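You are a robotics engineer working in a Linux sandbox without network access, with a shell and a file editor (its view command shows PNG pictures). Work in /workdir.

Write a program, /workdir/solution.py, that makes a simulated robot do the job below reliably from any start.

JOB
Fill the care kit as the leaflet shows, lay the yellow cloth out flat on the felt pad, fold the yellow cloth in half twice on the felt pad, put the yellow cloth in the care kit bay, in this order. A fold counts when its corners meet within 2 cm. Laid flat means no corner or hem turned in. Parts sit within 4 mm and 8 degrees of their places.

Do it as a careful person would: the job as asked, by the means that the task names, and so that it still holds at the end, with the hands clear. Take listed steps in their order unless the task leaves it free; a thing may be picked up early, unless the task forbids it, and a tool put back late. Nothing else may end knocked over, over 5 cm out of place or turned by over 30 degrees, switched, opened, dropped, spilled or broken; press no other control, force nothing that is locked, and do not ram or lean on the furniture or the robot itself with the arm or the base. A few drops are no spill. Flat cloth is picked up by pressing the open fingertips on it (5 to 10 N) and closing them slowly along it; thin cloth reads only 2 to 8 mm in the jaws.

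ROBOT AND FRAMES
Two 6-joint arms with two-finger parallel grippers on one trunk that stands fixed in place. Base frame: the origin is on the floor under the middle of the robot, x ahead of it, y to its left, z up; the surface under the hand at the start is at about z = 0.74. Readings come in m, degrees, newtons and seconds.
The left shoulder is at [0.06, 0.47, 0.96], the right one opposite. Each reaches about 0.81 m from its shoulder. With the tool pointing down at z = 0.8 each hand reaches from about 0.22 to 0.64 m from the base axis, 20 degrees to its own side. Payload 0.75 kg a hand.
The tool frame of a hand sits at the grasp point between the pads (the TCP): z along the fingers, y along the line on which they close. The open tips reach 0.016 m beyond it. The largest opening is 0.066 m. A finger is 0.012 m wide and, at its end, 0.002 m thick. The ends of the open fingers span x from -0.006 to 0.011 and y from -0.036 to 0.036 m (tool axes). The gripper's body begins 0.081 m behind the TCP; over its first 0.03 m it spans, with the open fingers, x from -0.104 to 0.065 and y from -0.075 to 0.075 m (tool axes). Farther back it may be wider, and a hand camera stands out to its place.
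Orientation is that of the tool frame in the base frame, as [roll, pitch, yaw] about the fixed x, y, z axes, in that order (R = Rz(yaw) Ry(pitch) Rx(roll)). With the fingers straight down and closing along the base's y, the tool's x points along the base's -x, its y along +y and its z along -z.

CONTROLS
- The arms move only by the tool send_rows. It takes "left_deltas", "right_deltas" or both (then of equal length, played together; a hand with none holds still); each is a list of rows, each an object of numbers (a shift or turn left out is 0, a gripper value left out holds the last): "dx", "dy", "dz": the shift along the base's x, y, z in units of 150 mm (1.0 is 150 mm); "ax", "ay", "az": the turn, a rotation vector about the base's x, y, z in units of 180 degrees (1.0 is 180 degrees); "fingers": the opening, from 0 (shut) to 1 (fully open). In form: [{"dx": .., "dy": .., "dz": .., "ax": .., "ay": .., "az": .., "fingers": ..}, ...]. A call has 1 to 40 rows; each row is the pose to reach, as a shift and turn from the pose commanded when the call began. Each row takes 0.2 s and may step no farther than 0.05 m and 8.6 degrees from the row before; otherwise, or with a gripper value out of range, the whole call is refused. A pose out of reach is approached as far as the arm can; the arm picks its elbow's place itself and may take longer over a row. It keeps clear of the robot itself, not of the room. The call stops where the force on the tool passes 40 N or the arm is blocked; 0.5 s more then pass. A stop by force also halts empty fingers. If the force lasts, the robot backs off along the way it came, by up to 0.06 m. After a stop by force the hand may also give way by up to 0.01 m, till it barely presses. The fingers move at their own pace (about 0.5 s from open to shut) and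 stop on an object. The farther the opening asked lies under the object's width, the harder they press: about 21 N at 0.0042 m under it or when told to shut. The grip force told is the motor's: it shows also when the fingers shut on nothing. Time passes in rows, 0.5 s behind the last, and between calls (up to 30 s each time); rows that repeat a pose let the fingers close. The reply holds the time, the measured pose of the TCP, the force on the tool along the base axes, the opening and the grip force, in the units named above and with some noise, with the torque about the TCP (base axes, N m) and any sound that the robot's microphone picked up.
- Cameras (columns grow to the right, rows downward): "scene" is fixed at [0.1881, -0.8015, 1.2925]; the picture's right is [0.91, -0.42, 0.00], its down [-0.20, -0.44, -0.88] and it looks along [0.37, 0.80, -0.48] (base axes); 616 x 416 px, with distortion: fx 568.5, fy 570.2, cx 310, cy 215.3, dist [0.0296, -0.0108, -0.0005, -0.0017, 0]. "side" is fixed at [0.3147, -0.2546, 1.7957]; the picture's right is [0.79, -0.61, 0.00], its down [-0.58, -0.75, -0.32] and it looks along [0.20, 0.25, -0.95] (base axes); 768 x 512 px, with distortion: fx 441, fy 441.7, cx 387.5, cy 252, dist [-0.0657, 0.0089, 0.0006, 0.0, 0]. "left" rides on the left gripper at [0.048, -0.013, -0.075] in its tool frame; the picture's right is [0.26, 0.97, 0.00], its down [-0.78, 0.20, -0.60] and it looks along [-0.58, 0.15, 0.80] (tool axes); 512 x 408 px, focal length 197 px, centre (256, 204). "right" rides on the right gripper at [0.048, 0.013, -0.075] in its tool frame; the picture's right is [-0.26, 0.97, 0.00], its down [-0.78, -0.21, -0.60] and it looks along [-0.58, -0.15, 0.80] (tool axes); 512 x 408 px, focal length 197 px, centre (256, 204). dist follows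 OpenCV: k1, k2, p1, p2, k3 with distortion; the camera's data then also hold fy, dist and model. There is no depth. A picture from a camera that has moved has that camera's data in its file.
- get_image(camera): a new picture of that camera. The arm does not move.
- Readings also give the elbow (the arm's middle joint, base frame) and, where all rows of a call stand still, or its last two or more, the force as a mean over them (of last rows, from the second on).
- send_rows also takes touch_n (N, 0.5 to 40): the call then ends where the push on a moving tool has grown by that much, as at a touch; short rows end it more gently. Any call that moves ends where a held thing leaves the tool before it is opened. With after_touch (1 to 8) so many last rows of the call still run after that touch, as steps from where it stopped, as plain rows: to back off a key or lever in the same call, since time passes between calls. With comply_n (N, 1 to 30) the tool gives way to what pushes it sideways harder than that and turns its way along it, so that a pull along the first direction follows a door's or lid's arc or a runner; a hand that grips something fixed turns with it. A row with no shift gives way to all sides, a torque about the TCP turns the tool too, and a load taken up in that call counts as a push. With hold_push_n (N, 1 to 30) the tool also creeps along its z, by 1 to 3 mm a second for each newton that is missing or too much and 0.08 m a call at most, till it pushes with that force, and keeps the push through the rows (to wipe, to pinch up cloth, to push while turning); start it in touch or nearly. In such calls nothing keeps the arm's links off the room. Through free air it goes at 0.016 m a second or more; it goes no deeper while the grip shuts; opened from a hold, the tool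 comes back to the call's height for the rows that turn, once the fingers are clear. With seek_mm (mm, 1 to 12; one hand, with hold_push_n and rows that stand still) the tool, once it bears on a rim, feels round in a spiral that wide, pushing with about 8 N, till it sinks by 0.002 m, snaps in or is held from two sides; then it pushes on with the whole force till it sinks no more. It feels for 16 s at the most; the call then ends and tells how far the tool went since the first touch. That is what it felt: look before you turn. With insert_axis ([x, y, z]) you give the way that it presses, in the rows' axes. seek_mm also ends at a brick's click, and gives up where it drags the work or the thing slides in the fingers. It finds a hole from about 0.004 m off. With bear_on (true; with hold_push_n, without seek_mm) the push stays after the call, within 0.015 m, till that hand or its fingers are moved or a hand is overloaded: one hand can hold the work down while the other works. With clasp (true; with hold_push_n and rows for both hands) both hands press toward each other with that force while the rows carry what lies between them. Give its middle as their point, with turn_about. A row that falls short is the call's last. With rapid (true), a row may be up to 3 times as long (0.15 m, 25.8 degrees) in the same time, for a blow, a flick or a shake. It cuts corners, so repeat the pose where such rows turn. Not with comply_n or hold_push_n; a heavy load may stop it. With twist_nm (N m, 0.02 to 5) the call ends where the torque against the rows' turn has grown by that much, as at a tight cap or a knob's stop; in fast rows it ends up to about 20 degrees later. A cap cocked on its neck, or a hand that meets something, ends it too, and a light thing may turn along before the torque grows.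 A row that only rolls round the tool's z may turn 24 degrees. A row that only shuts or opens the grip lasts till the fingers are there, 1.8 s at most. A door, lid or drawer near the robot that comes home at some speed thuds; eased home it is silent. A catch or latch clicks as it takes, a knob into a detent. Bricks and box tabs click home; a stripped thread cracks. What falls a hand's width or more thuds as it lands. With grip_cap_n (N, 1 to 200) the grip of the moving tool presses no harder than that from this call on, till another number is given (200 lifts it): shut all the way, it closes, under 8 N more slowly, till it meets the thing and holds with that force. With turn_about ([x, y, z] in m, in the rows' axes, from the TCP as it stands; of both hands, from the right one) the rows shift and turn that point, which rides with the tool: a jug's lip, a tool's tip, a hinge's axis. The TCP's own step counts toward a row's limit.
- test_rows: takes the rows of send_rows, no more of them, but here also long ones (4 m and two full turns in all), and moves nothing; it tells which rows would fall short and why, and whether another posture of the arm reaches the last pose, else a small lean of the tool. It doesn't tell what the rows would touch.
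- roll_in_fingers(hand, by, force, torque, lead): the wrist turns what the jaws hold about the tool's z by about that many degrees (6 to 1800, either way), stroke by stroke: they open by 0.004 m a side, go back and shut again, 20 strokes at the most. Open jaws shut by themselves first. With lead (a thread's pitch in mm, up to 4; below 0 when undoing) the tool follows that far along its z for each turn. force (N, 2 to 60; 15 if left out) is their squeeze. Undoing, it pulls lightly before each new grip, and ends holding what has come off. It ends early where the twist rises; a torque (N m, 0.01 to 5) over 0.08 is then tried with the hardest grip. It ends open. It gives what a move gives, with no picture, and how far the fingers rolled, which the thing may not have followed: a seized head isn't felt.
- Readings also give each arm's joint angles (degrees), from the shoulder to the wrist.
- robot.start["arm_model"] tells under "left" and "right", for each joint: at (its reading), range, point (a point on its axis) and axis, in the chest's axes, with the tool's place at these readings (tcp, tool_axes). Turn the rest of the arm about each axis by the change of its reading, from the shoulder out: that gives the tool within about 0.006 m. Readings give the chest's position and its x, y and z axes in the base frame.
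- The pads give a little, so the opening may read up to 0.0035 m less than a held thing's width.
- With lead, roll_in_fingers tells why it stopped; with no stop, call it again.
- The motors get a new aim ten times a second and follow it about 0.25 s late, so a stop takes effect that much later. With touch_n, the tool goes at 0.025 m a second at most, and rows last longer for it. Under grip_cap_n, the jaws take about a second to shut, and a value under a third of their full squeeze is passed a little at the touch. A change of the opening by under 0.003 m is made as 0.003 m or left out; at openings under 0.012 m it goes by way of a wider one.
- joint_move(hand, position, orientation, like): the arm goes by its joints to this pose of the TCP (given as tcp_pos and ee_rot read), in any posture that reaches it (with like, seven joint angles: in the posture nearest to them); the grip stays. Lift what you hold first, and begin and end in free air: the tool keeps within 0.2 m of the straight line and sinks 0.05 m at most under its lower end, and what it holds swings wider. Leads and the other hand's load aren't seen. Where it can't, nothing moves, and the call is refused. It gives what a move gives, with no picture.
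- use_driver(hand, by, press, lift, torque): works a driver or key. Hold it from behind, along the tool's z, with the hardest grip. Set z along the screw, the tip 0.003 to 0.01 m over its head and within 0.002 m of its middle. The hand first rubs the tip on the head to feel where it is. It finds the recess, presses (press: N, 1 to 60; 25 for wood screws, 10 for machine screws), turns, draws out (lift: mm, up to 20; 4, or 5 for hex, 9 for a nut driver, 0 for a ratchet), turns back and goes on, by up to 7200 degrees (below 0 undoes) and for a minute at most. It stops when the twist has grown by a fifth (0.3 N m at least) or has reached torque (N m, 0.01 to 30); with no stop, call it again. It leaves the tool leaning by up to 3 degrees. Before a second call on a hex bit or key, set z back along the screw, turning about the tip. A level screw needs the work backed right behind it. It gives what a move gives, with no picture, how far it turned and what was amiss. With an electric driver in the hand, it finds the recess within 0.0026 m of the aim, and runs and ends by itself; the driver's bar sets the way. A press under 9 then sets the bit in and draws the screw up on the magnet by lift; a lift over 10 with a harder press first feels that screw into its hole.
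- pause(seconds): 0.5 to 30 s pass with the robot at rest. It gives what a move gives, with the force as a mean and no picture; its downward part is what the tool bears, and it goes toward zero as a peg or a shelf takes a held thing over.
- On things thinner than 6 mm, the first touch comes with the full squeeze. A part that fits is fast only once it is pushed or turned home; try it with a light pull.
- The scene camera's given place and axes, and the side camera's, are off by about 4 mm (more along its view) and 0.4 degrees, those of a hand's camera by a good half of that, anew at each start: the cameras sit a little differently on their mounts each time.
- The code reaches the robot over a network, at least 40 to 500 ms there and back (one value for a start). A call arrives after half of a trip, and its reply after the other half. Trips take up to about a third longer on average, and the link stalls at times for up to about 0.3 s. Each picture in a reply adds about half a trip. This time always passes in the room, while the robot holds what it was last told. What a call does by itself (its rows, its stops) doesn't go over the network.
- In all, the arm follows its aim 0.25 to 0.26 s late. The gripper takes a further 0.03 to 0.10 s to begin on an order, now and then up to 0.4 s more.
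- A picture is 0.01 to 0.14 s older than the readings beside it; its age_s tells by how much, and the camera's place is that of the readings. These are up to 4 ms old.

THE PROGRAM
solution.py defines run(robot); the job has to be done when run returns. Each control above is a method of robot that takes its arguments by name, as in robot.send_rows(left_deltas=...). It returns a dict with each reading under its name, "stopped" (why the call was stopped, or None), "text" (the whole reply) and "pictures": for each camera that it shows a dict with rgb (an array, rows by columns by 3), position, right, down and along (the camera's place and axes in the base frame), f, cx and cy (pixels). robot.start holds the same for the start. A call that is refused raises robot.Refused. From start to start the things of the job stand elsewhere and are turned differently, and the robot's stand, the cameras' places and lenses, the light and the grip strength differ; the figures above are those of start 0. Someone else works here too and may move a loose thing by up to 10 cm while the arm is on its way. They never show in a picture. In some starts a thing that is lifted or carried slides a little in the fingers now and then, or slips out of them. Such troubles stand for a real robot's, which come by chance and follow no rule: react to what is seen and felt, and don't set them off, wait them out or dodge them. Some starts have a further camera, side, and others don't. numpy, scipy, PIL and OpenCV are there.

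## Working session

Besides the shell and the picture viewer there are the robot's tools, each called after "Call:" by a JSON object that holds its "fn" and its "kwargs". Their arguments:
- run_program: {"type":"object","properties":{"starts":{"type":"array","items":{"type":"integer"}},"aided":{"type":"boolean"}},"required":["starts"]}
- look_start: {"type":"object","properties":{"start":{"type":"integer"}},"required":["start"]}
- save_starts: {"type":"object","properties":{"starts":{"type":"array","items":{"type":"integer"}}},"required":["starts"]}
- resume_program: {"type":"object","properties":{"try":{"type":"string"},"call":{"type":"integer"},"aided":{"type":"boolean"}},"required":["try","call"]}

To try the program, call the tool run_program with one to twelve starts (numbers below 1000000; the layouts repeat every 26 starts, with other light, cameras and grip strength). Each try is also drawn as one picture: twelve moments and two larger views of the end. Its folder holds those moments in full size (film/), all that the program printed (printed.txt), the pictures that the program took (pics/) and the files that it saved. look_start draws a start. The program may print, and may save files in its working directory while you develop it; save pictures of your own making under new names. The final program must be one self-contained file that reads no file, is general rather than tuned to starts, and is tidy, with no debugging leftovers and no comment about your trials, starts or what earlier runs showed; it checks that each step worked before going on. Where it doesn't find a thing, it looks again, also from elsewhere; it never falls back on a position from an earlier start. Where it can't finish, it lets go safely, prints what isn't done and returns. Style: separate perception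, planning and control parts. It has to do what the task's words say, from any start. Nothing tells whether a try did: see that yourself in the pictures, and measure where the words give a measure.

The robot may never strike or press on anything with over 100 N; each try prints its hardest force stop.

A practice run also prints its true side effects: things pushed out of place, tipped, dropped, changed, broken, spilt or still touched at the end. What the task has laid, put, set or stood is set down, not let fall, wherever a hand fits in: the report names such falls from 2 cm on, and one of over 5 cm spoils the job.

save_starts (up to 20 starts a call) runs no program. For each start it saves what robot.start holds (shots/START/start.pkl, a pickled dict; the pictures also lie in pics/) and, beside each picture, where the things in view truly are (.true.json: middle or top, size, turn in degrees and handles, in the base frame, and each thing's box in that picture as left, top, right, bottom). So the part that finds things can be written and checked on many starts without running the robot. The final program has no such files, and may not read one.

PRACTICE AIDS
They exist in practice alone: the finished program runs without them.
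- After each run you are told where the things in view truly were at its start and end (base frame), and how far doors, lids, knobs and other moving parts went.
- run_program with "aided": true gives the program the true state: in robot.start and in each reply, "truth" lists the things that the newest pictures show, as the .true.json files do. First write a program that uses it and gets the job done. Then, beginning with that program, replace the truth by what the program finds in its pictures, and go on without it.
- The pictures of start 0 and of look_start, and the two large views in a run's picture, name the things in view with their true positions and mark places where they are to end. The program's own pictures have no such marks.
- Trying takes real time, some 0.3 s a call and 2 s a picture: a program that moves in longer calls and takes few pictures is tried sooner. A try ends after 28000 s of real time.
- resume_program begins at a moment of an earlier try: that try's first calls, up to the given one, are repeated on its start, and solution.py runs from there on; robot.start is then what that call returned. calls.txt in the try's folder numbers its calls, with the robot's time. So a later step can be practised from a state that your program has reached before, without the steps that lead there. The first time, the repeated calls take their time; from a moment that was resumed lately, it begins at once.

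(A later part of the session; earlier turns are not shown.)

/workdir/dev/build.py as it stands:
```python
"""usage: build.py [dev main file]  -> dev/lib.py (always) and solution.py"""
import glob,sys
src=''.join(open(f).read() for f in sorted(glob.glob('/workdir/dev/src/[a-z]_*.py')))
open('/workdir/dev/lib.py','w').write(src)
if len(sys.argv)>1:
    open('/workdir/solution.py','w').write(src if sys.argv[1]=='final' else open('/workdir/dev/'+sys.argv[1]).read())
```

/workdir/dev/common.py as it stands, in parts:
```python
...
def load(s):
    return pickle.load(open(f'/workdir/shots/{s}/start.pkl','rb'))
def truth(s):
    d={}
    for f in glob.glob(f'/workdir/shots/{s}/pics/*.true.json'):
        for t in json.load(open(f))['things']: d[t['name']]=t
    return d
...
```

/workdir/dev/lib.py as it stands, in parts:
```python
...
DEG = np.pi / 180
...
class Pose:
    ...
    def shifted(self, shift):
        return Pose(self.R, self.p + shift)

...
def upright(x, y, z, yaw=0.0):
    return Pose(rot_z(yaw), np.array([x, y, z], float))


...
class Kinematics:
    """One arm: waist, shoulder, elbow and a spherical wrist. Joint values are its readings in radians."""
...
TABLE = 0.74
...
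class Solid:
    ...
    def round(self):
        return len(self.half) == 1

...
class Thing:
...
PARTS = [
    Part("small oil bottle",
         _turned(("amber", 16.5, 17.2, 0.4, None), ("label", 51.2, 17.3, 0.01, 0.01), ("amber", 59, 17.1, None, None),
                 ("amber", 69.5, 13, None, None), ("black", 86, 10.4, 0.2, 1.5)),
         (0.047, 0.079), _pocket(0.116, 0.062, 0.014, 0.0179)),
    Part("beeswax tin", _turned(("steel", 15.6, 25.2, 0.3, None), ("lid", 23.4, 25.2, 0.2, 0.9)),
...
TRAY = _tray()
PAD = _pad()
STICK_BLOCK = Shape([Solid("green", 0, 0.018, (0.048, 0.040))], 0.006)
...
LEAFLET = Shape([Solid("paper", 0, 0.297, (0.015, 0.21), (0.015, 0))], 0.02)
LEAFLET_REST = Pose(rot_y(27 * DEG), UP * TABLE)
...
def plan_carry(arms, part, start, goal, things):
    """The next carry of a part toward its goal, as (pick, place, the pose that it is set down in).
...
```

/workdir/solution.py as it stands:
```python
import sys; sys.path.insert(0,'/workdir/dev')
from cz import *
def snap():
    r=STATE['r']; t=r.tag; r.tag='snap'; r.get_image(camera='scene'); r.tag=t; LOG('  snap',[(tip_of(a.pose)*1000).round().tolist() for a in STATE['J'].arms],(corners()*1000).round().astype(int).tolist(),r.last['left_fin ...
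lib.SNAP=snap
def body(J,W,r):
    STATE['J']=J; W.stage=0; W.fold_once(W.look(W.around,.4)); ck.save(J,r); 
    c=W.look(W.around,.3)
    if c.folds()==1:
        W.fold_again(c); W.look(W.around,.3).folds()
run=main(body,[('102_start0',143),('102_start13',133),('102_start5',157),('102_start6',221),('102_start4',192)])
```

```bash
cd /workdir/dev; cat src/e_zcloth.py src/g_cloth.py
```

```text
# ======================================================================================
# Control: hands that pinch the cloth, carry it and slide it
# ======================================================================================


class Pinches:
    """The hands that hold the cloth, each with its rotation relative to the cloth at its pinch."""

    def __init__(self, scene, travel):
        self.scene, self.travel, self.grips = scene, travel, {}

    @property
    def obstacles(self):
        return self.scene.others("pad")

    def standing(self):
        return {arm: (arm.posture[None], np.zeros(1)) for arm in self.grips}

    def choose(self, strokes, options, *arguments):
        """For each arm a posture, and the poses of its tool along a stroke, clear of a hand that holds the cloth already."""
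        ends = {arm: farthest(arm.kin, stroke) for arm, stroke in strokes.items()}
        cost, postures = side_by_side(self.standing() | {arm: options(arm.kin, end, self.obstacles, *arguments) for arm, end in ends.items()})
        if not np.isfinite(cost):
            raise Mishap("the cloth is out of reach")
        LOG("  choose", round(cost, 1), [(postures[arm] / DEG).round().tolist() for arm in strokes])
        return {arm: (postures[arm], *[arm.kin.forward(postures[arm]).shifted(spot.p - ends[arm].p) for spot in stroke])
                for arm, stroke in strokes.items()}

    def hover(self, arm, tool, posture, gap):
        """Goes over a pose of the tool, and tells what is seen from there."""
        over = arm.kin.inverse(tool.raised(0.07), posture, reach=0.604, margin=DEG)
        if over is None:
            raise Mishap("the cloth is out of reach")
        arm.grip(gap)
        self.travel(arm, over)
        return Cloth([self.scene.look(arm)], self.scene)

    @staticmethod
    def press(arm, tool, push):
        arm.glide(tool.raised(0.02), tool.raised(0.005), pace=0.02)
        arm.settle(tool.raised(0.005), TIPS, 0.0012, 1)
        arm.glide(tool, pace=0.01, push=-UP * push)

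    @staticmethod
    def sweep(arm, start, end, gap, push):
        """Works the fingers slowly to an opening, pressed down, while the tool goes from one pose to another."""
        first, last = (arm.kin.inverse(pose, arm.posture, reach=0.6045, margin=DEG) for pose in (start, end))
        if first is None or last is None:
            raise Mishap("the cloth is out of reach")
        gaps = np.r_[np.linspace(arm.gap, gap, int(abs(gap - arm.gap) / 0.005) + 2)[1:], gap]
        postures = first + (last - first) * ((gaps - arm.gap) / (gap - arm.gap))[:, None]
        force = (unit(end.p - start.p) * [1, 1, 0] * 0.8 - UP) * push
        try:
            perform({arm: [arm.lead(posture, np.sign(last - first), force) for posture in postures]}, list(gaps))
        except Interrupted:
            arm.grip(gap)

    def pinch(self, corners, turn=0.0):
        """Pinches corners, a finger on each side of the line that halves them."""
        strokes = {arm: pinch_stroke(corner, self.scene) for arm, corner in corners.items()}
        for arm, (posture, wide, shut) in self.choose(strokes, pinch_options, turn).items():
            corner, shift = corners[arm], np.zeros(3)
            for gap, push in ((PINCH_GAP, 5), (PINCH_GAP + 0.006, 8), (PINCH_GAP + 0.012, 8)):
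                seen = self.hover(arm, wide.shifted(shift), posture, gap)
                closer = seen.corner_near(corner.point + shift, 0.022) if corner.angle < np.pi else None
                if closer and closer.flaw < max(1, corner.flaw):
                    shift = (closer.point - corner.point) * [1, 1, 0]
                elif not seen.covers(tip_of(shut) + shift, 0.006):
                    raise Mishap("the corner is no longer where it was")
                self.press(arm, wide.shifted(shift), push)
                self.sweep(arm, wide.shifted(shift), shut.shifted(shift), 0, push)
                LOG("  pinch", arm.hand, closer and round(closer.flaw, 1), TRUE(corner.point + shift), ((tip_of(arm.pose) - tip_of(shut) - shift) * 1000).round().tolist(), "gap", arm.gap)
                if self.holds(arm):
                    break
                arm.glide(arm.pose.raised(0.03))
            self.grips[arm] = strokes[arm][1].R.T @ shut.R
            self.check(arm)
        self.carry([self.now(0.025)])

    def scoop(self, cloth, spots, layers, sides=(-90, 90), push=5):
        """The inner finger holds the cloth down at a spot, and the outer one sweeps the edge up against it."""
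        bite, tilt = BITES[layers], (0.9 + 0.5 * layers) * DEG
        gap = bite + 0.019
        strokes = {arm: (spot.shifted(-spot.R[:, 0] * gap / 2), spot) for arm, spot in spots.items()}
        for arm, (posture, _, shut) in self.choose(strokes, scoop_options, tilt, sides).items():
            spot, inward = spots[arm], shut.R[:, 1] * np.sign(shut.R[:, 1] @ spots[arm].R[:, 0])
            wide = shut.shifted(inward * [-1, -1, 1] * gap / 2)
            for deeper in (0, 0.002, 0.004):
                seen = self.hover(arm, wide, posture, gap)
                shift = bite + deeper - seen.depth(spot)
                if not seen.agrees(cloth) or abs(shift) > 0.02:
                    raise Mishap("the cloth is no longer where it was")
                self.press(arm, wide.shifted(spot.R[:, 0] * shift), push)
                self.sweep(arm, wide.shifted(spot.R[:, 0] * shift), shut.shifted(spot.R[:, 0] * shift), 0, push)
                LOG("  scoop", arm.hand, round(shift * 1000), ((tip_of(arm.pose) - spot.p) * 1000).round(1), "gap", arm.gap)
                arm.glide(arm.pose.raised(0.02), pace=0.01)
                LOG("  lifted", arm.gap)
                if arm.gap > 0.0005 + 0.0008 * layers:
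                    break
                arm.glide(arm.pose.raised(-0.012), gap=gap)
            else:
                raise Mishap("the edge of the cloth can't be taken up")
            self.grips[arm] = spot.R.T @ shut.R

    def slide(self, arm, cloth, start, end, push=3):
        """Draws the cloth along under the open fingertips."""
        stroke = [nip(self.scene.ground(point), bearing(end - start)) for point in (start, end)]
        posture, first, last = self.choose({arm: stroke}, pinch_options)[arm]
        if not self.hover(arm, first, posture, OPENING).agrees(cloth):
            raise Mishap("the cloth is no longer where it was")
        self.press(arm, first, push)
        arm.glide(last, pace=0.012, push=-UP * push)
        arm.glide(arm.pose.raised(0.01), arm.pose.raised(0.06))

    def now(self, rise=0.0):
        """The stop at which the hands are, or one above it."""
        return {arm: Pose(arm.pose.R @ grip.T, tip_of(arm.pose) + UP * rise) for arm, grip in self.grips.items()}

    @property
    def span(self):
        return np.linalg.norm(np.ptp([spot.p for spot in self.now().values()], axis=0))

    def stretch(self, arm, other):
        """Draws one hand away from the other till the cloth holds it back. Tells how far apart they may be."""
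        with suppress(Interrupted):
            while self.span < 0.31:
                before, away = self.span, unit(tip_of(arm.pose) - tip_of(other.pose))
                arm.glide(arm.pose.shifted(away * 0.022), pace=0.011)
                self.check(arm, other)
                if self.span < before + 0.014:
                    break
        return self.span - 0.008

    def turn(self, arm, R):
        """Turns a hand about its fingertips, as near to a rotation as it can."""
        self.move([{arm: Pose(R @ self.grips[arm].T, tip_of(arm.pose))}], ease=0.15)

    @staticmethod
    def holds(arm):
        return 0.0009 < arm.gap < 0.018

    def check(self, *arms):
        if not all(map(self.holds, arms)):
            raise Mishap("the cloth is not in the fingers")

    def move(self, stops, pace=0.025, ease=1.0):
        """Passes through stops, each a spot by arm. `ease` is how freely the hands may turn from what the spots ask for."""
        course = [{arm: arm.posture for arm in stops[0]}]
        for stop in stops:
            cost, postures = side_by_side(self.standing() | {
                arm: carry_options(arm.kin, spot, self.grips[arm], self.obstacles, course[-1][arm], ease) for arm, spot in stop.items()})
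            if not np.isfinite(cost):
                LOG("  no way", {arm.hand: spot.p.round(3) for arm, spot in stop.items()})
                raise Mishap("the cloth can't be carried there")
            course.append(postures)
        lines = [tip_line({arm: (a[arm], b[arm]) for arm in stops[0]}, pace) for a, b in zip(course, course[1:])]
        perform({arm: arm.script([posture for line in lines for posture in line[arm]]) for arm in stops[0]})

    def carry(self, stops, pace=0.025):
        self.move(stops, pace)
        self.check(*self.grips)

    def leave(self, stop):
        """Sets scooped edges down at a stop, and draws the opened fingers out from under them."""
        self.carry([stop], pace=0.012)
        for arm, spot in stop.items():
            arm.settle(Pose(arm.pose.R, spot.p - arm.pose.R @ TIPS), TIPS, 0.0015, 2)
        LOG("  leave", [((tip_of(arm.pose) - spot.p) * 1000).round().tolist() for arm, spot in stop.items()]); SNAP()
        for arm in stop:
            arm.grip(arm.gap + 0.012)
        backs = [{arm: spot.shifted(UP * rise - arm.pose.R[:, 2] * back) for arm, spot in self.now().items()} for back, rise in ((0.03, 0), (0.03, 0.05))]
        try:
            self.move(backs, pace=0.012, ease=0.3)
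        finally:
            self.grips.clear()

    def release(self, *arms, gap=PINCH_GAP + 0.004, push=3):
        """Presses the pinches down and draws them out smooth as the fingers open; then lifts the hands."""
        for arm in arms:
            spot = self.now()[arm]
            down = arm.pose.shifted(self.scene.ground(spot.p) - spot.p)
            with suppress(Mishap):
                if push:
                    arm.glide(down, pace=0.01, push=-UP * push)
                    self.sweep(arm, down, down.shifted(-heading_vector(spot.yaw) * gap / 2), gap, push)
            if arm.gap < gap / 2:
                arm.grip(gap)
        rises = [{arm: self.now(rise)[arm] for arm in arms} for rise in (0.012, 0.08)]
        try:
            if arms:
                self.move(rises)
        finally:
            for arm in arms:
                del self.grips[arm]


def TRUE(point):
    pass


# ======================================================================================
# The job: the cloth
# ======================================================================================


class ClothWork:
    """Looks at the cloth, takes the one step that its state asks for, and looks again.

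    `stage` is the last state that was seen on the pad: None, or the number of folds."""

    def __init__(self, job):
        self.job, self.scene = job, job.scene
        self.left, self.right = self.arms = job.arms
        self.hands = Pinches(job.scene, job.travel)
        self.around, self.stage, self.unravelled, self.flattened, self.drawn = None, None, 0, 0, False

    @property
    def pad(self):
        pose = self.scene.things["pad"].pose
        return upright(*pose.p[:2], FELT, wrap(pose.yaw, np.pi))

    @property
    def bay(self):
        pose = self.scene.things["tray"].pose @ upright(*BAY.centre, BAY.bottom)
        return upright(*pose.p, wrap(pose.yaw, np.pi / 2))

    def on_pad(self, x=0.0, y=0.0, yaw=0.0):
        """A pose relative to where the middle of the flat cloth's near hem is to lie."""
        return self.pad @ upright(*(np.array([0.014 + x, 0.016 + CLOTH_SIDE / 2 + y]) - PAD.solids[0].half), 0, yaw)

    def off_pad(self, cloth):
        """A shift toward where all of the cloth is well on the pad, first away from the tray; none if it lies on it."""
        points, half = self.pad.local(cloth.outline)[:, :2], np.array(PAD.solids[0].half)
        if (np.abs(points) < half - 0.001).all():
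            return np.zeros(3)
        ahead, aside = np.maximum(0, 0.012 - half - points.min(0)) - np.maximum(0, points.max(0) + 0.012 - half)
        return self.pad.R @ [ahead * (aside < 0.03), aside, 0]

    def view(self, arm, target, distance):
        """A view from above, square to the table, with the other hand blanked out."""
        other = self.job.other(arm)
        turn = -15 - bearing(target - arm.kin.shoulder) / DEG if arm is self.left else 0
        view = self.job.look_at(arm, target, distance, turn, -5, alone=other not in self.hands.grips)
        view.hide_arm(other)
        return view

    def look(self, around, distance=0.5):
        """The cloth, from as many views as it takes to see all of it."""
        views, places = [], [around, self.pad.p, self.pad.p - [0.22, 0, 0], self.bay.p]
        while places and len(views) < 5:
            place = places.pop(0)
            arm = self.right if place[1] < self.bay.p[1] + 0.07 else self.left
            arm = self.job.other(arm) if arm in self.hands.grips else arm
            views.append(self.view(arm, place, distance))
            cloth = Cloth(views, self.scene)
            if cloth.found and (not cloth.cut.any() or self.hands.grips or len(views) == 5):
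                SHOW(cloth, views)
                return cloth
            if cloth.found:
                places.insert(0, cloth.outline[cloth.cut].mean(0))
        raise Mishap("the cloth is not found")

    def step(self):
        """Tells whether the cloth lies folded in the bay, and otherwise brings it a step nearer to that."""
        if self.around is None:
            self.around = self.pad.p
            self.scene.table_edge = table_edge(self.view(self.left, self.pad.p - [0.25, 0, 0], 0.4))
        cloth = self.look(self.around, 0.5 if self.stage is None else 0.36)
        self.around, folds = cloth.middle, cloth.folds()
        if folds is None or (folds > 0 and (self.stage is None or folds > self.stage + 1)):
            self.stage = None
            self.open_up(cloth)
        elif folds == 0 and self.stage != 0 and self.off_pad(cloth).any():
            self.slide(cloth, self.off_pad(cloth))
        elif folds == 2 and cloth.beyond(self.bay, BAY.half) < 0.012:
            return True
        else:
            self.stage = folds
            (self.fold_once, self.fold_again, self.stow)[folds](cloth)
        return False

    def lay(self, lay, wish):
        """Lifts the cloth, draws it taut if both hands hold it, and lays it down in the lane nearest to a wished one."""
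        hands, both = self.hands, len(self.hands.grips) == 2
        span = np.clip(hands.span - 0.005, 0.12, 0.3) * both
        lane = lay.lane(self.scene, self.arms, hands.grips, span, wish)
        self.around = lane.apply([np.mean(lay.area, axis=0)[0], 0, 0])
        top = lay.stops(lane, hands.grips, span)[0]
        hands.carry([halfway(hands.now(), top), top], pace=0.035)
        if both:
            span = hands.stretch(self.left, self.right)
            lane = lay.lane(self.scene, self.arms, hands.grips, span, wish)
            hands.carry(lay.stops(lane, hands.grips, span)[:1])
        self.job.link.call("pause", seconds=0.5)
        hands.carry(lay.stops(lane, hands.grips, span)[1:])
        return lane

    def put_down(self):
        """Lets go of the cloth, after lowering it if it hangs."""
        hands = self.hands
        for arm in [arm for arm in hands.grips if not hands.holds(arm)]:
            hands.release(arm, push=0)
            self.job.park(arm)
        with suppress(Mishap):
            if any(spot.p[2] > FELT + 0.15 for spot in hands.now().values()):
                self.lay(TRIANGLE if len(hands.grips) == 2 else TRAIL, self.on_pad(-0.06))
        with suppress(Mishap):
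            if any(spot.p[2] > FELT + 0.04 for spot in hands.now().values()):
                hands.carry([{arm: spot.raised(FELT + 0.03 - spot.p[2]) for arm, spot in hands.now().items()}])
        hands.release(*hands.grips, push=0)

    def slide(self, cloth, shift):
        """One stroke that draws the flat cloth along, by the edge or the corner that leads."""
        box, sides = cloth.box()
        way = unit(box.R.T @ shift)
        handle = way / np.max(np.abs(way[:2]) / (sides / 2 - 0.025))
        start = box.apply(handle - way * 0.035 * np.abs(np.sin(2 * bearing(way))))
        stroke = unit(shift) * min(np.linalg.norm(shift) + 0.01, 0.15)
        LOG("  slide", start.round(3), shift.round(3), round(box.yaw / DEG))
        self.hands.slide(self.left, cloth, start, start + stroke)
        self.around = cloth.middle + stroke

    # ---- laying it out

    def open_up(self, cloth):
        """Draws a nearly flat cloth back, which unrolls what is turned under; lays it by two open corners; or unravels it."""
        nearly_flat = cloth.area > 0.85 * CLOTH_SIDE ** 2
        if nearly_flat and self.scene.from_tray(cloth.outline).min() < -0.005:
            return self.slide(cloth, self.off_pad(cloth) * [0, 1, 0] + [0, 0.02, 0])
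        pair = near_corners(cloth, self.right, self.left, self.scene)
        leeway = min(cloth.outline[:, 0].min() - max(self.scene.table_edge, 0.19) - 0.02, 0.09)
        if nearly_flat and not self.drawn and leeway > 0.04 and all(corner.flaw < 1.3 for corner in cloth.quadrangle()[::3]):
            self.drawn = True
            return self.slide(cloth, np.array([-leeway, 0, 0]))
        if pair and self.flattened < 3:
            self.flattened += 1
            self.hands.pinch(pair)
            return self.lay_flat()
        self.unravelled, self.flattened = self.unravelled + 1, 0
        self.hands.pinch({self.left: first_pinch(cloth, self.left, self.scene, self.unravelled)})
        for _ in range(3):
            self.take_lowest()
            self.take_apex()
            if self.take_neighbour():
                return self.lay_flat()
        raise Mishap("no two neighbouring corners are found")

    def take_lowest(self):
        """Trails the cloth down from the left hand; the right hand takes the end that lands first."""
        self.job.park(self.right)
        for limit in (1.3, np.inf):
            lane = self.lay(TRAIL, upright(0.28, 0, TABLE, 82 * DEG))
            corner = self.look(lane.apply([0.08, 0, 0]), 0.28).tip(-lane.R[:, 0])
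            LOG("  tip", lane.local(corner.point).round(2), round(corner.flaw, 1), round(pinch_cost(self.right, corner, self.scene), 1))
            if corner.flaw <= limit and pinch_cost(self.right, corner, self.scene) < 25:
                break
            self.job.park(self.right)
        self.hands.pinch({self.right: corner})

    def take_apex(self):
        """Lays the cloth down from any two points; the left hand takes the corner that comes to lie open."""
        lane = self.lay(TRIANGLE, self.on_pad(-0.06))
        self.hands.release(self.left)
        corner = apex(self.look(lane.apply([0.15, 0.03, 0]), 0.36), lane, tip_of(self.right.pose), self.left, self.scene)
        self.hands.pinch({self.left: corner}, turn=135 * DEG)

    def take_neighbour(self):
        """Lays the hem down that hangs from the left hand; the right hand takes its other corner, if it lies open."""
        lane = self.lay(SLANT, self.on_pad(0, -0.12, 55 * DEG))
        self.hands.release(self.right, push=0)
        spot = self.hands.now()[self.left]
        self.hands.carry([{self.left: spot.shifted(lane.R @ [0.11, 0, -0.025])}])
        cloth = self.look(spot.p - 0.1 * lane.R[:, 0] - 0.05 * UP, 0.28)
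        corner = neighbour(cloth, tip_of(self.left.pose), self.right, self.scene)
        if corner:
            self.hands.pinch({self.right: corner})
        return corner is not None

    def lay_flat(self):
        self.drawn = False
        self.lay(FLAT, self.on_pad())
        self.hands.release(*self.arms)

    # ---- folding it

    def fold_once(self, cloth):
        """Lifts the near hem, rolls half of the cloth over, and brings the hem down on the other one."""
        spots = hem_spots(cloth, self.scene)
        self.hands.scoop(cloth, dict(zip((self.right, self.left), spots)), 1, sides=[-90])
        span = self.hands.span
        lane = HALF.lane(self.scene, self.arms, self.arms, span, self.on_pad(0.01, 0.01))
        self.around = lane.apply([0.07, 0, 0])
        for shortest in (0.262, 0.25):
            self.hands.carry(HALF.stops(lane, self.arms, span)); SNAP()
            if hem := self.lower_hem(lane, shortest):
                over, down = ONTO_HEM.stops(hem, self.arms, span)
                self.hands.carry([over], pace=0.015)
                self.hands.leave(down); SNAP()
                return
        raise Mishap("the lower corners don't lie open")

    def lower_hem(self, lane, shortest):
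        """The lane at the middle of the hem that lies; None unless the left hand's camera sees both corners open."""
        below, aim = {}, self.left.pose.R
        for arm, side, turn, lean, tilt in ((self.left, 1, -85, -20, 5), (self.right, -1, -65, 34, 15)):
            self.hands.turn(self.left, lane.R @ rot_y(tilt * DEG) @ tool_rotation(turn * DEG, lean * DEG))
            view = self.scene.look(self.left)
            view.hide_arm(self.right)
            below[arm] = Cloth([view], self.scene).corner_near(lane.apply([0, side * CLOTH_SIDE / 2, 0]), 0.06)
        self.hands.turn(self.left, aim)
        LOG("  below", [corner and ((lane.local(corner.point) * 1000).round().tolist(), round(float(corner.flaw), 1), TRUE(corner.point)) for corner in below.values()])
        if not all(corner and corner.flaw < 2.2 for corner in below.values()):
            return None
        hem = below[self.right].point - below[self.left].point
        middle = below[self.left].point + hem / 2
        return upright(*middle[:2], FELT, bearing(hem) + np.pi / 2) if np.linalg.norm(hem) > shortest else None

    def fold_again(self, cloth):
        """Scoops up the right end of the strip, and turns it over onto the left end."""
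        start, stops = arch(cloth, self.scene)
        self.hands.scoop(cloth, {self.left: start}, 2)
        self.hands.carry([{self.left: stop} for stop in stops[1:-1]])
        self.hands.leave({self.left: stops[-1]})
        self.around = (cloth.middle + stops[-1].p) / 2

    # ---- stowing it

    def stow(self, cloth):
        """Scoops up the last crease, and draws the folded cloth after it toward the bay and over its rim."""
        near, far = (corner.point for corner in cloth.quadrangle()[:2])
        inward = unit(np.cross(UP, far - near))
        start = nip(self.scene.ground((near + far) / 2 + inward * BITES[4]), bearing(inward))
        arm, stops = drag(start, self.bay, self.right, self.left, self.hands.obstacles)
        LOG("  stow", arm.hand, [self.bay.local(stop.p).round(3).tolist() for stop in stops])
        self.hands.scoop(cloth, {arm: start}, 4)
        self.hands.carry([{arm: stop} for stop in stops], pace=0.015)
        self.hands.release(arm, gap=0.03, push=2)
        self.around = stops[-1].apply([CLOTH_SIDE / 4 - BITES[4], 0, 0])


SNAP = None


def SHOW(cloth, views):
    pass
```

```bash
cd /workdir/dev; cat rec.py ck.py off.py sum.sh dbg.py common.py; cat t21.py; ls; ls ../runs | tail -30
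```

```text
"""recording wrapper round the robot (development only)"""
import pickle,time,numpy as np
MODEL=pickle.load(open('/workdir/shots/0/start.pkl','rb'))['arm_model']
class Rec:
    def __init__(s,robot):
        s._r=robot; s.Refused=robot.Refused; s.start=robot.start; s.log=[]; s.n=0; s.truth={}; s.last={k:v for k,v in robot.start.items() if k!='pictures'}; s.t0=time.time(); s.tag=''
        s._t(robot.start)
    def _t(s,r):
        for t in r.get('truth') or []: s.truth[t['name']]=t
    def __getattr__(s,name):
        f=getattr(s._r,name)
        def g(**kw):
            s.n+=1; r=f(**kw); s._t(r)
            if name=='get_image':
                c=kw['camera']; s.log.append(dict(cam=c,pic=r['pictures'][c],read=s.last,truth=dict(s.truth),tag=s.tag,n=s.n))
            else: s.last={k:v for k,v in r.items() if k not in('pictures','truth')}
            return r
        return g
    def done(s,**extra):
        pickle.dump(dict(start=s.start,log=s.log,**extra),open('log.pkl','wb')); print('real',round(time.time()-s.t0),'sim',s.last['clock'],'calls',s.n,'pics',len(s.log))
"""checkpoints of a Job for resume_program (development only)"""
import pickle,glob,lib
def _ids():
    d={'shape:'+n:s for n,s in lib.SHAPES.items()}; d.update({'part:'+p.name:p for p in lib.PARTS}); return d
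def save(job,rec,tag='',quiet=True):
    back={id(v):k for k,v in _ids().items()}; back[id(rec)]='robot'
    rec.pause(seconds=0.5)
    class P(pickle.Pickler):
        def persistent_id(s,o): return back.get(id(o))
    keep=job.link.readings; job.link.readings=None
    P(open(f'ck_{rec.n}.pkl','wb')).dump((job,rec.n,rec.truth)); job.link.readings=keep
    lib.LOG('ck',rec.n)
def load(rec,run,n):
    ids=_ids(); ids['robot']=rec
    class U(pickle.Unpickler):
        def persistent_load(s,k): return ids[k]
    job,rec.n,truth=U(open(f'/workdir/runs/{run}/ck_{n}.pkl','rb')).load(); rec.truth=truth|rec.truth
    job.link.readings=rec.start
    if not hasattr(job.link,'aims'): job.link.aims={}
    if hasattr(job,'W'): job.W.__dict__.setdefault('flattened',0); job.W.hands.__dict__.setdefault('least',{})
    return job
def find(start,cands):
    def t(run,n): return float([l for l in open(f'/workdir/runs/{run}/calls.txt') if l.split()[0]==str(n)][0].split()[1])
    return min(cands,key=lambda c:abs(t(*c)-start['clock']))
"""offline views of a logged run (development only)"""
import sys; sys.path.insert(0,'/workdir/dev')
import pickle,glob,numpy as np,lib,ck
from lib import *
class Fake:
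    Refused=Exception
    def __init__(s,start): s.start=start; s.truth={}; s.n=0
def job(run,n=None):
    D=pickle.load(open(f'/workdir/runs/{run}/log.pkl','rb'))
    ns=sorted(int(f.split('_')[-1][:-4]) for f in glob.glob(f'/workdir/runs/{run}/ck_*.pkl'))
    k=ns[-1] if n is None else ([m for m in ns if m<=n] or ns[:1])[-1]
    return ck.load(Fake(D['start']),run,k),D['log']
def view(J,e):
    J.link.readings=e['read']; arm=J.left if e['cam']=='left' else J.right
    v=View(e['pic'],arm.camera,arm.gain); v.hide_fingers(arm.pose,arm.gap); return v
def K(e): return np.array(e['truth']['yellow cloth']['own_corners'])
#!/bin/bash
cd /workdir; date +%T; for d in runs/$1*; do echo "== ${d##*_}" $(grep -E "^shape|^\[|MISHAP|DONE|TIME|below|  span|STOPPED.*force|by rows" $d/log.txt | sed -E 's/^shape ([0-9.]+) \[([0-9. ]*)\] .* \(([0-9.]+), \[\[.*\]\], \[([0-9]+), ([0-9]+), ([0-9]+), ([0-9]+), ([0-9]+), ([0-9]+)\]\)/<\3 \4,\5,\9>/; s/^\[([0-9]+)\] t=[0-9]+ (catch|take_|lay_)?/\1:/; s/lowest/lo/; s/neighbour/nb/; s/  span 0//; s/\[\[0, 0, 0\].*\]\], //; s/STOPPED stopped in row [0-9]+ //; s/; the comman.*//; s/\.0([],])/\1/g; s/, /,/g' | cut -c1-${2:-110}); done
"""records every edge fit for later viewing (development only)"""
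import lib,pickle,numpy as np,sys
FITS=[]; _f=lib.fit_outline
def fit_outline(view,outline,pose,basis,*a,**k):
    r=_f(view,outline,pose,basis,*a,**k)
    if not hasattr(view,'u8'): view.u8=np.clip(view.rgb,0,255).astype(np.uint8)
    FITS.append(dict(who=sys._getframe(1).f_code.co_name,im=view.u8,pts=view.project(r.pose.apply(outline.points)).astype(np.float32),sup=r.support,cam=view.pose,pose=r.pose,start=pose,basis=basis,clear=view.clear>0))
    return r
lib.fit_outline=fit_outline
def dump(): pickle.dump(FITS,open('fits.pkl','wb'))
CASES=[]
def name_of(shape): return [n for n,s in lib.SHAPES.items() if s is shape][0]
def pack(view): return dict(rgb=view.rgb.astype(np.float16),cam=view.pose,clear=view.clear>0)
_r=lib.Scene.refine; _h=lib.Scene.fit_held
def refine(s,name,view,*a,**k):
    c=dict(kind='refine',name=name,things={n:t.pose for n,t in s.things.items()},**pack(view)); r=_r(s,name,view,*a,**k); c['out']=s.things[name].pose if name in s.things else None; CASES.append(c); return r
def fit_held(s,tool,view,held):
    r=_h(s,tool,view,held); CASES.append(dict(kind='held',name=name_of(held.shape),tool=tool,held=held.pose,out=r and r.pose,things={n:t.pose for n,t in s.things.items()},**pack(view))); return r
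lib.Scene.refine=refine; lib.Scene.fit_held=fit_held
def dump(): pickle.dump(FITS,open('fits.pkl','wb')); pickle.dump(CASES,open('cases.pkl','wb'))
import pickle, json, numpy as np, cv2, glob, os
def load(s):
    return pickle.load(open(f'/workdir/shots/{s}/start.pkl','rb'))
def truth(s):
    d={}
    for f in glob.glob(f'/workdir/shots/{s}/pics/*.true.json'):
        for t in json.load(open(f))['things']: d[t['name']]=t
    return d
def save(name,rgb): cv2.imwrite(f'/workdir/view/{name}.png',cv2.cvtColor(np.ascontiguousarray(rgb),cv2.COLOR_RGB2BGR))
def sheet(ims,cols,size=None):
    if size: ims=[cv2.resize(i,size,interpolation=cv2.INTER_AREA) for i in ims]
    h=max(i.shape[0] for i in ims); w=max(i.shape[1] for i in ims)
    rows=(len(ims)+cols-1)//cols
    out=np.zeros((rows*h,cols*w,3),np.uint8)
    for k,i in enumerate(ims):
        if i.ndim==2: i=np.dstack([i]*3)
        out[(k//cols)*h:(k//cols)*h+i.shape[0],(k%cols)*w:(k%cols)*w+i.shape[1]]=i
    return out
from vc import *
from t16 import arms
np.set_printoptions(linewidth=200,suppress=True,precision=1)
for s in(17,6):
    C=cases(f'023_start{s}'); c=[c for c in C if c['kind']=='refine'][-1]; th={n:Thing(SHAPES[n],p) for n,p in c['things'].items()}; p=PARTS[4]
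    a,b,g=plan_carry(arms,p,th[p.name].pose,th['tray'].pose@p.seat,[t for n,t in th.items() if n!=p.name]); k=a.arm.kin
    held=Thing(p.shape,a.tool.inverse()@th[p.name].pose)
    for x in(a,b):
        P=aloft(x.tool,held); print(x.posture/DEG,k.inverse(P,x.posture,reach=.61)/DEG,k.postures(P.R,P.p)[1].round(4),P.p*1000)
    D=pickle.load(open(f'/workdir/runs/023_start{s}/log.pkl','rb')); print(D['log'][-1]['read']['right_joint angles'])
__pycache__
build.py
ck.py
clothviews.pkl
common.py
cx.py
cy.py
cz.py
dbg.py
e.py
e1.py
e2.py
ed.py
film.py
g_cloth_old.py
lg.sh
lib.py
m_c0.py
m_c1.py
m_c2.py
m_c3.py
m_d1.py
m_d2.py
m_d3.py
m_d4.py
m_fill.py
m_r.py
m_settle.py
m_survey.py
m_x.py
o_ap.py
o_fp.py
o_hang.py
o_lh.py
o_lo.py
o_map.py
o_nb.py
o_t.py
o_tri.py
off.py
raw.py
rec.py
sh.py
sl.py
src
src_0730
src_pinchfold
ss.py
sum.sh
surv.pkl
t.py
t1.py
t10.py
t10b.py
t11.py
t12.py
t13.py
t14.py
t15.py
t16.py
t17.py
t18.py
t19.py
t2.py
t20.py
t21.py
t22.py
t23.py
t24.py
t25.py
t26.py
t3.py
t30.py
t4.py
t5.py
t6.py
t7.py
t8.py
t9.py
tips.py
v5.pkl
vc.py
vf.py
xlib.py
y.py
zm.py
101_start10
101_start13
101_start16
101_start2
101_start3
101_start4
101_start5
101_start6
101_start8
101_start9
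102_start0
102_start1
102_start10
102_start13
102_start16
102_start2
102_start3
102_start4
102_start5
102_start6
102_start8
102_start9
103_start0
104_start0
105_start0
106_start0
107_start0
108_start0
109_start0
110_start0
```

```bash
cd /workdir/dev; cat t15.py; echo ------; cat t16.py; echo -----; cat vc.py; python - <<'E'
from common import *
t=truth(0)
for k,v in t.items(): print(k,{a:b for a,b in v.items() if a not in('box','name')})
E
```

```text
from off import *
import time
class A: pass
S0=load(0); arms=[]
for h in('left','right'):
    a=A(); a.hand=h; a.kin=Kinematics(S0['arm_model'][h],np.array([0,0,.96])); arms.append(a)
print(len(FINGER_POINTS),len(BODY_POINTS))
for s in range(26):
    T=truth(s); t=T['care kit tray']; tray=upright(*t['centre'][:2],TABLE,(t['yaw']+90)*DEG); cc=T['yellow cloth']['centre']
    th={n:Thing(sh,upright(*T[n]['centre'][:2],T[n]['foot_top_z'][0],T[n]['yaw']*DEG)) for n,sh in [(p.name,p.shape) for p in PARTS]+[('wax stick block',STICK_BLOCK)] if n in T}
    th['tray']=Thing(TRAY,tray); th['pad']=Thing(PAD,upright(cc[0]+.015,cc[1]-.025,TABLE)); th['leaf']=Thing(LEAFLET,Pose(rot_y(LEAFLET_LEAN),np.array([.755,cc[1]-.025-.15,TABLE])))
    t0=time.time(); msg=f'{s:2d} '
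    for p in PARTS:
        if p.name not in th: msg+='| ? '; continue
        goal=tray@p.seat; msg+='| '
        for k in range(3):
            r=plan_carry(arms,p,th[p.name].pose,goal,[t for n,t in th.items() if n!=p.name])
            if r is None: msg+='NONE '; break
            a,b,pose=r; msg+=f'{a.arm.hand[0]}{a.lean/DEG:.0f}:{a.cost+b.cost:.0f} '; th[p.name]=Thing(p.shape,pose)
            if pose is goal: break
        th[p.name]=Thing(p.shape,goal)
    print(msg,round(time.time()-t0,1))
------
from off import *
import time,sys
class A: pass
S0=load(0); arms=[]
for h in('left','right'):
    a=A(); a.hand=h; a.kin=Kinematics(S0['arm_model'][h],np.array([0,0,.96])); arms.append(a)
def world(s):
    T=truth(s); t=T['care kit tray']; tray=upright(*t['centre'][:2],TABLE,(t['yaw']+90)*DEG); cc=np.array(T['yellow cloth']['centre'])+[.015,-.025,0]
    th={n:Thing(sh,upright(*T[n]['centre'][:2],T[n]['foot_top_z'][0],T[n]['yaw']*DEG)) for n,sh in [(p.name,p.shape) for p in PARTS]+[('wax stick block',STICK_BLOCK)] if n in T}
    th['tray']=Thing(TRAY,tray); th['pad']=Thing(PAD,upright(cc[0],cc[1],TABLE)); th['leaf']=Thing(LEAFLET,Pose(rot_y(LEAFLET_LEAN),np.array([.755,cc[1]-.15,TABLE])))
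    return th,tray
def rng(gs):
    o=''
    for h in('left','right'):
        l=[g.hold[2] for g in gs if g.arm.hand==h]
        if l: o+=f'{h[0]}{min(l):.0f}-{max(l):.0f}({len(l)})'
    return o or 'NONE'
if __name__=='__main__':
  for s in range(26):
    th,tray=world(s); msg=f'{s:2d} tray {tray.p[:2].round(2)} '
    for p in PARTS[:5]:
        goal=tray@p.seat; things=[t for n,t in th.items() if n!=p.name]
        a=[g for arm in arms for g in grasps(arm,p,th[p.name].pose,things,PICK_SPARE)]; b=[g for arm in arms for g in grasps(arm,p,goal,things,PLACE_SPARE)]
        msg+=f'| {rng(a)} > {rng(b)} '; th[p.name]=Thing(p.shape,goal)
    print(msg)
-----
from off import *; import sys
class V(View):
    def __init__(s,c): s.pose=c['cam']; s.focal=np.array([197.,197]); s.centre=np.array([255.5,203.5]); s.rgb=c['rgb'].astype(np.float32); s.clear=c['clear'].astype(np.float32); s._likelihoods={}; s.expect([])
def cases(run): return pickle.load(open(glob.glob(f'/workdir/runs/{run}/cases.pkl')[0],'rb'))
def result(c): return None if c['out'] is None else c['out'] if c['kind']=='refine' else c['tool']@c['out']
def show(c,pose=None,S=400,tray=True,txt='',zoom=1.25):
    v=V(c); pose=pose or result(c) or c['tool']@c['held']; th=Thing(SHAPES[c['name']],pose); p=v.project(pose.apply(visible_outline(v,th)[0].points)); m=(p.min(0)+p.max(0))/2; r=max(np.ptp(p,axis=0))/2*zoom+8; k=S/(2*r)
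    im=cv2.warpAffine(np.clip(v.rgb,0,255).astype(np.uint8),np.float32([[k,0,S/2-k*m[0]],[0,k,S/2-k*m[1]]]),(S,S),flags=cv2.INTER_CUBIC)
    for u in (p-m)*k+S/2: cv2.circle(im,(int(round(u[0])),int(round(u[1]))),1,(255,0,255),-1)
    if tray:
        T=Thing(TRAY,c['things']['tray'])
        for u in (v.project(T.pose.apply(visible_outline(v,T,[th])[0].points))-m)*k+S/2: cv2.circle(im,(int(round(u[0])),int(round(u[1]))),1,(0,255,0),-1)
    cv2.putText(im,txt,(3,14),0,.5,(255,255,0),1); return im
if __name__=='__main__':
    ims=[]
    for a in sys.argv[1:]:
        run,name,idx=a.split(':'); C=[c for c in cases(run) if c['name'].startswith(name)]
        ims+=[show(C[int(i)],txt=f'{run} {i}',zoom=1.4) for i in idx.split(',')]
    save('a',sheet(ims,4))
care kit tray {'centre': [0.501, -0.112, 0.753], 'size': [0.192, 0.3, 0.026], 'yaw': -95.0, 'tilt': 0, 'foot_top_z': [0.74, 0.766]}
small oil bottle {'centre': [0.746, -0.207, 0.783], 'size': [0.034, 0.034, 0.086], 'yaw': -114.0, 'tilt': 0, 'foot_top_z': [0.74, 0.826]}
beeswax tin {'centre': [0.707, -0.355, 0.752], 'size': [0.051, 0.051, 0.024], 'yaw': -89.0, 'tilt': 0, 'foot_top_z': [0.74, 0.764]}
round wax dauber {'centre': [0.672, -0.287, 0.776], 'size': [0.027, 0.027, 0.073], 'yaw': -94.0, 'tilt': 0, 'foot_top_z': [0.74, 0.813]}
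cork rubbing block {'centre': [0.628, -0.389, 0.756], 'size': [0.05, 0.028, 0.032], 'yaw': -110.0, 'tilt': 0, 'foot_top_z': [0.74, 0.772]}
cream filler stick {'centre': [0.456, -0.35, 0.774], 'size': [0.014, 0.014, 0.056], 'yaw': -77.0, 'tilt': 0, 'foot_top_z': [0.746, 0.802]}
orange filler stick {'centre': [0.485, -0.291, 0.774], 'size': [0.014, 0.014, 0.056], 'yaw': -77.0, 'tilt': 0, 'foot_top_z': [0.746, 0.802]}
red filler stick {'centre': [0.496, -0.34, 0.774], 'size': [0.014, 0.014, 0.056], 'yaw': -77.0, 'tilt': 0, 'foot_top_z': [0.746, 0.802]}
black filler stick {'centre': [0.444, -0.301, 0.774], 'size': [0.014, 0.014, 0.056], 'yaw': -77.0, 'tilt': 0, 'foot_top_z': [0.746, 0.802]}
yellow cloth {'centre': [0.54, 0.24, 0.763], 'corners': [[0.48, 0.21, 0.769], [0.56, 0.159, 0.744], [0.612, 0.332, 0.748], [0.536, 0.326, 0.748]], 'top_z': 0.796, 'own_corners': [[0.505, 0.229, 0.744], [0.56, 0.159, 0.744], [0.48, 0.21, 0.769], [0.612, 0.332, 0.748]], 'lies_open': 0.2}
felt pad {'top': [0.555, 0.215, 0.743], 'size': [0.37, 0.35], 'yaw': -90.0}
care kit bay {'top': [0.448, -0.107, 0.746], 'size': [0.174, 0.174], 'yaw': -95.0}
wax stick block {'centre': [0.47, -0.32, 0.749], 'size': [0.096, 0.08, 0.018], 'yaw': -77.0, 'tilt': 0, 'foot_top_z': [0.74, 0.758]}
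```

View /workdir/start0/pics/000_side.png

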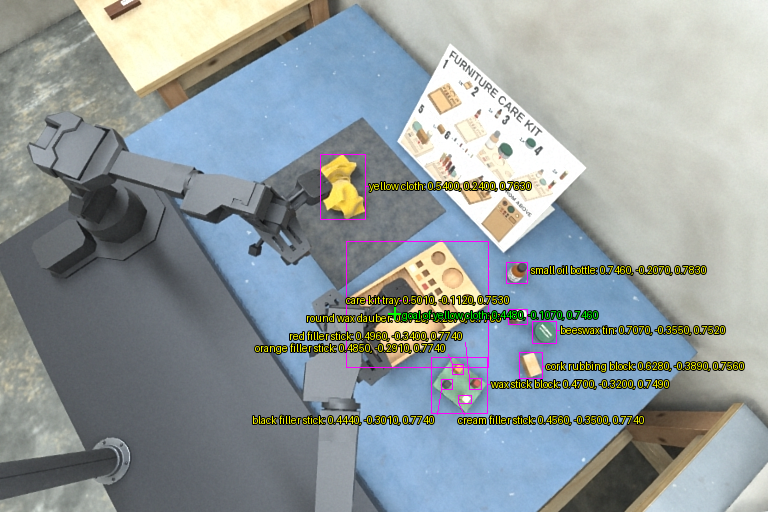

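```bash
cd /workdir/dev; python build.py; cat > t40.py <<'E'
from off import *
from common import load,truth
import time,sys
class A: pass
S0=load(0); arms=[]
for h in('left','right'):
    a=A(); a.hand=h; a.kin=Kinematics(S0['arm_model'][h],np.array([0,0,.96])); arms.append(a)
def world(s):
    T=truth(s); t=T['care kit tray']; tray=upright(*t['centre'][:2],TABLE,(t['yaw']+90)*DEG); cc=np.array(T['yellow cloth']['centre'])+[.015,-.025,0]
    th={n:Thing(sh,upright(*T[n]['centre'][:2],T[n]['foot_top_z'][0],T[n]['yaw']*DEG)) for n,sh in [(p.name,p.shape) for p in PARTS]+[('wax stick block',STICK_BLOCK)] if n in T}
    th['tray']=Thing(TRAY,tray); th['pad']=Thing(PAD,upright(cc[0],cc[1],TABLE)); th['leaflet']=Thing(LEAFLET,LEAFLET_REST.shifted([.755,cc[1]-.15,0]))
    return th,tray
if __name__=='__main__':
  for s in map(int,sys.argv[1:]):
    th,tray=world(s); t0=time.time(); msg=f'{s:2d} {tray.p[:2].round(2)} {tray.yaw/DEG:.0f} '
    for p in PARTS:
        if p.name not in th: msg+='| ? '; continue
        goal=tray@p.seat; msg+='| '
        for k in range(3):
            r=plan_carry(arms,p,th[p.name].pose,goal,[t for n,t in th.items() if n!=p.name])
            if r is None: msg+='NONE '; break
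            a,b,pose=r; msg+=f'{a.arm.hand[0]}{a.hold[2]:.0f}:{a.cost:.0f}+{b.cost:.0f} '; th[p.name]=Thing(p.shape,pose)
            if pose is goal: break
        th[p.name]=Thing(p.shape,goal)
    print(msg,round(time.time()-t0,1),flush=True)
E
export PYTHONPATH=.:$PYTHONPATH; (python t40.py $(seq 0 12) > /tmp/a.txt &) ; python t40.py $(seq 13 25) > /tmp/b.txt; sleep 5; cat /tmp/a.txt /tmp/b.txt
```

```text
 0 [ 0.5  -0.11] -5 | r45:4+2 | r25:1+3 | r20:0+0 | r5:0+3 | r50:1+2 | r30:1+2 | r30:1+1 | r20:1+0  1.2
 1 [ 0.51 -0.14] 0 | r35:1+1 | r25:1+3 | r20:0+0 | r5:1+3 | r30:2+1 | r30:1+1 | r25:1+1 | r20:1+0  1.5
 2 [ 0.49 -0.07] 4 | r55:5+3 | r45:3+4 | r25:0+0 | r25:1+3 | r50:1+3 | r40:2+4 | r30:1+3 | r25:1+3  1.1
 3 [0.57 0.04] 1 | r50:3+2 l45:2+3 | NONE | NONE | NONE | l45:2+2 | l45:2+5 | NONE | NONE  3.3
 4 [ 0.48 -0.08] 1 | r40:1+1 | r35:2+3 | r40:2+1 | r15:0+3 | r50:2+2 | r35:2+3 | r30:1+1 | r25:1+1  0.9
 5 [ 0.52 -0.1 ] -3 | r40:1+3 | r30:1+4 | r25:1+0 | r20:1+3 | r55:3+3 | r40:2+4 | r35:2+3 | r30:1+2  1.5
 6 [ 0.55 -0.15] 0 | r40:2+1 | r30:1+4 | r25:0+0 | r15:1+3 | r45:2+2 | r30:2+3 | r25:1+3 | r20:1+3  1.5
 7 [ 0.51 -0.16] 4 | r35:1+1 | r25:1+3 | r20:0+0 | r5:1+3 | r25:1+1 | r30:1+2 | r25:1+1 | r20:1+1  1.3
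 8 [ 0.5  -0.07] 2 | r45:2+2 | r35:1+3 | r25:1+0 | r25:1+3 | r60:3+4 | r40:2+4 | r35:2+3 | r25:1+3  1.4
 9 [0.49 0.05] -3 | r30:1+1 l25:1+1 | r15:1+1 l45:2+4 | r40:2+1 | r45:2+5 | l40:2+1 | l35:1+2 | l55:5+6 | l30:0+3  6.1
10 [ 0.48 -0.05] -2 | r50:4+3 | r35:1+3 | r25:1+0 | r15:1+3 | r10:0+0 l35:1+1 | r50:1+5 | r35:1+2 | r25:1+2  2.0
11 [ 0.51 -0.12] 2 | r40:1+1 | r30:1+3 | r20:0+0 | r10:1+3 | r35:2+1 | r30:1+3 | r30:1+1 | r25:1+1  1.2
12 [ 0.56 -0.11] -4 | r60:6+5 | r40:1+4 | r30:1+1 | r20:1+3 | NONE | r50:2+5 | r40:2+4 | r35:2+3  0.8
13 [ 0.56 -0.12] -1 | r60:6+5 | r40:2+4 | r30:1+1 | r20:1+3 | NONE | r50:2+4 | r40:2+3 | r30:1+3  0.8
14 [ 0.49 -0.04] 1 | r50:3+3 | r35:1+4 | r25:0+1 | r25:1+3 | r10:0+0 l35:1+1 | r55:2+6 | r40:2+4 | r30:1+3  1.7
15 [ 0.51 -0.16] 7 | r35:1+1 | r35:2+4 | r20:0+0 | r5:0+3 | r25:1+0 | r30:1+1 | r25:1+1 | r15:0+1  1.6
16 [ 0.52 -0.06] 5 | r50:4+4 | r40:2+4 | r30:1+1 | r20:1+3 | r5:0+0 l50:2+3 | r45:2+5 | r40:2+3 | r30:1+3  2.2
17 [ 0.53 -0.16] -7 | r35:1+1 | r25:1+3 | r15:0+0 | r5:1+3 | r45:1+2 | r30:1+1 | r25:1+1 | r20:1+0  1.4
18 [ 0.47 -0.05] -5 | r40:1+2 | r30:1+3 | r45:3+2 | r10:1+3 | r45:3+4 | r35:1+4 | r30:1+1 | r25:1+1  1.0
19 [ 0.54 -0.11] 5 | r50:3+3 | r40:2+4 | r30:1+1 | r20:1+3 | r50:1+2 | r40:2+4 | r35:1+3 | r30:1+3  1.2
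20 [ 0.5  -0.06] 1 | r45:2+3 | r35:1+4 | r25:0+1 | r20:1+3 | r20:0+0 l50:2+2 | r45:3+5 | r35:1+4 | r30:1+3  1.8
21 [ 0.55 -0.05] 4 | r35:1+1 l55:3+5 | NONE | r40:2+1 | r30:2+4 | NONE | NONE | NONE | r45:2+4  3.2
22 [ 0.57 -0.1 ] -4 | r60:5+6 | r45:2+5 | r35:1+1 | r25:1+4 | NONE | NONE | r50:2+5 | r40:2+4  1.4
23 [ 0.58 -0.18] 2 | r55:5+4 | r40:2+4 | r30:1+1 | r20:2+3 | r40:2+2 | r35:2+3 | r30:1+3 | r25:1+3  1.4
24 [ 0.55 -0.15] 0 | r55:5+4 | r30:1+4 | r25:0+0 | r15:1+3 | r45:2+2 | r35:2+3 | r25:1+3 | r25:1+2  1.0
25 [ 0.54 -0.16] 6 | r40:1+1 | r30:1+3 | r25:0+0 | r10:1+3 | r30:2+1 | r25:1+3 | r25:1+2 | r20:1+2  1.0
```

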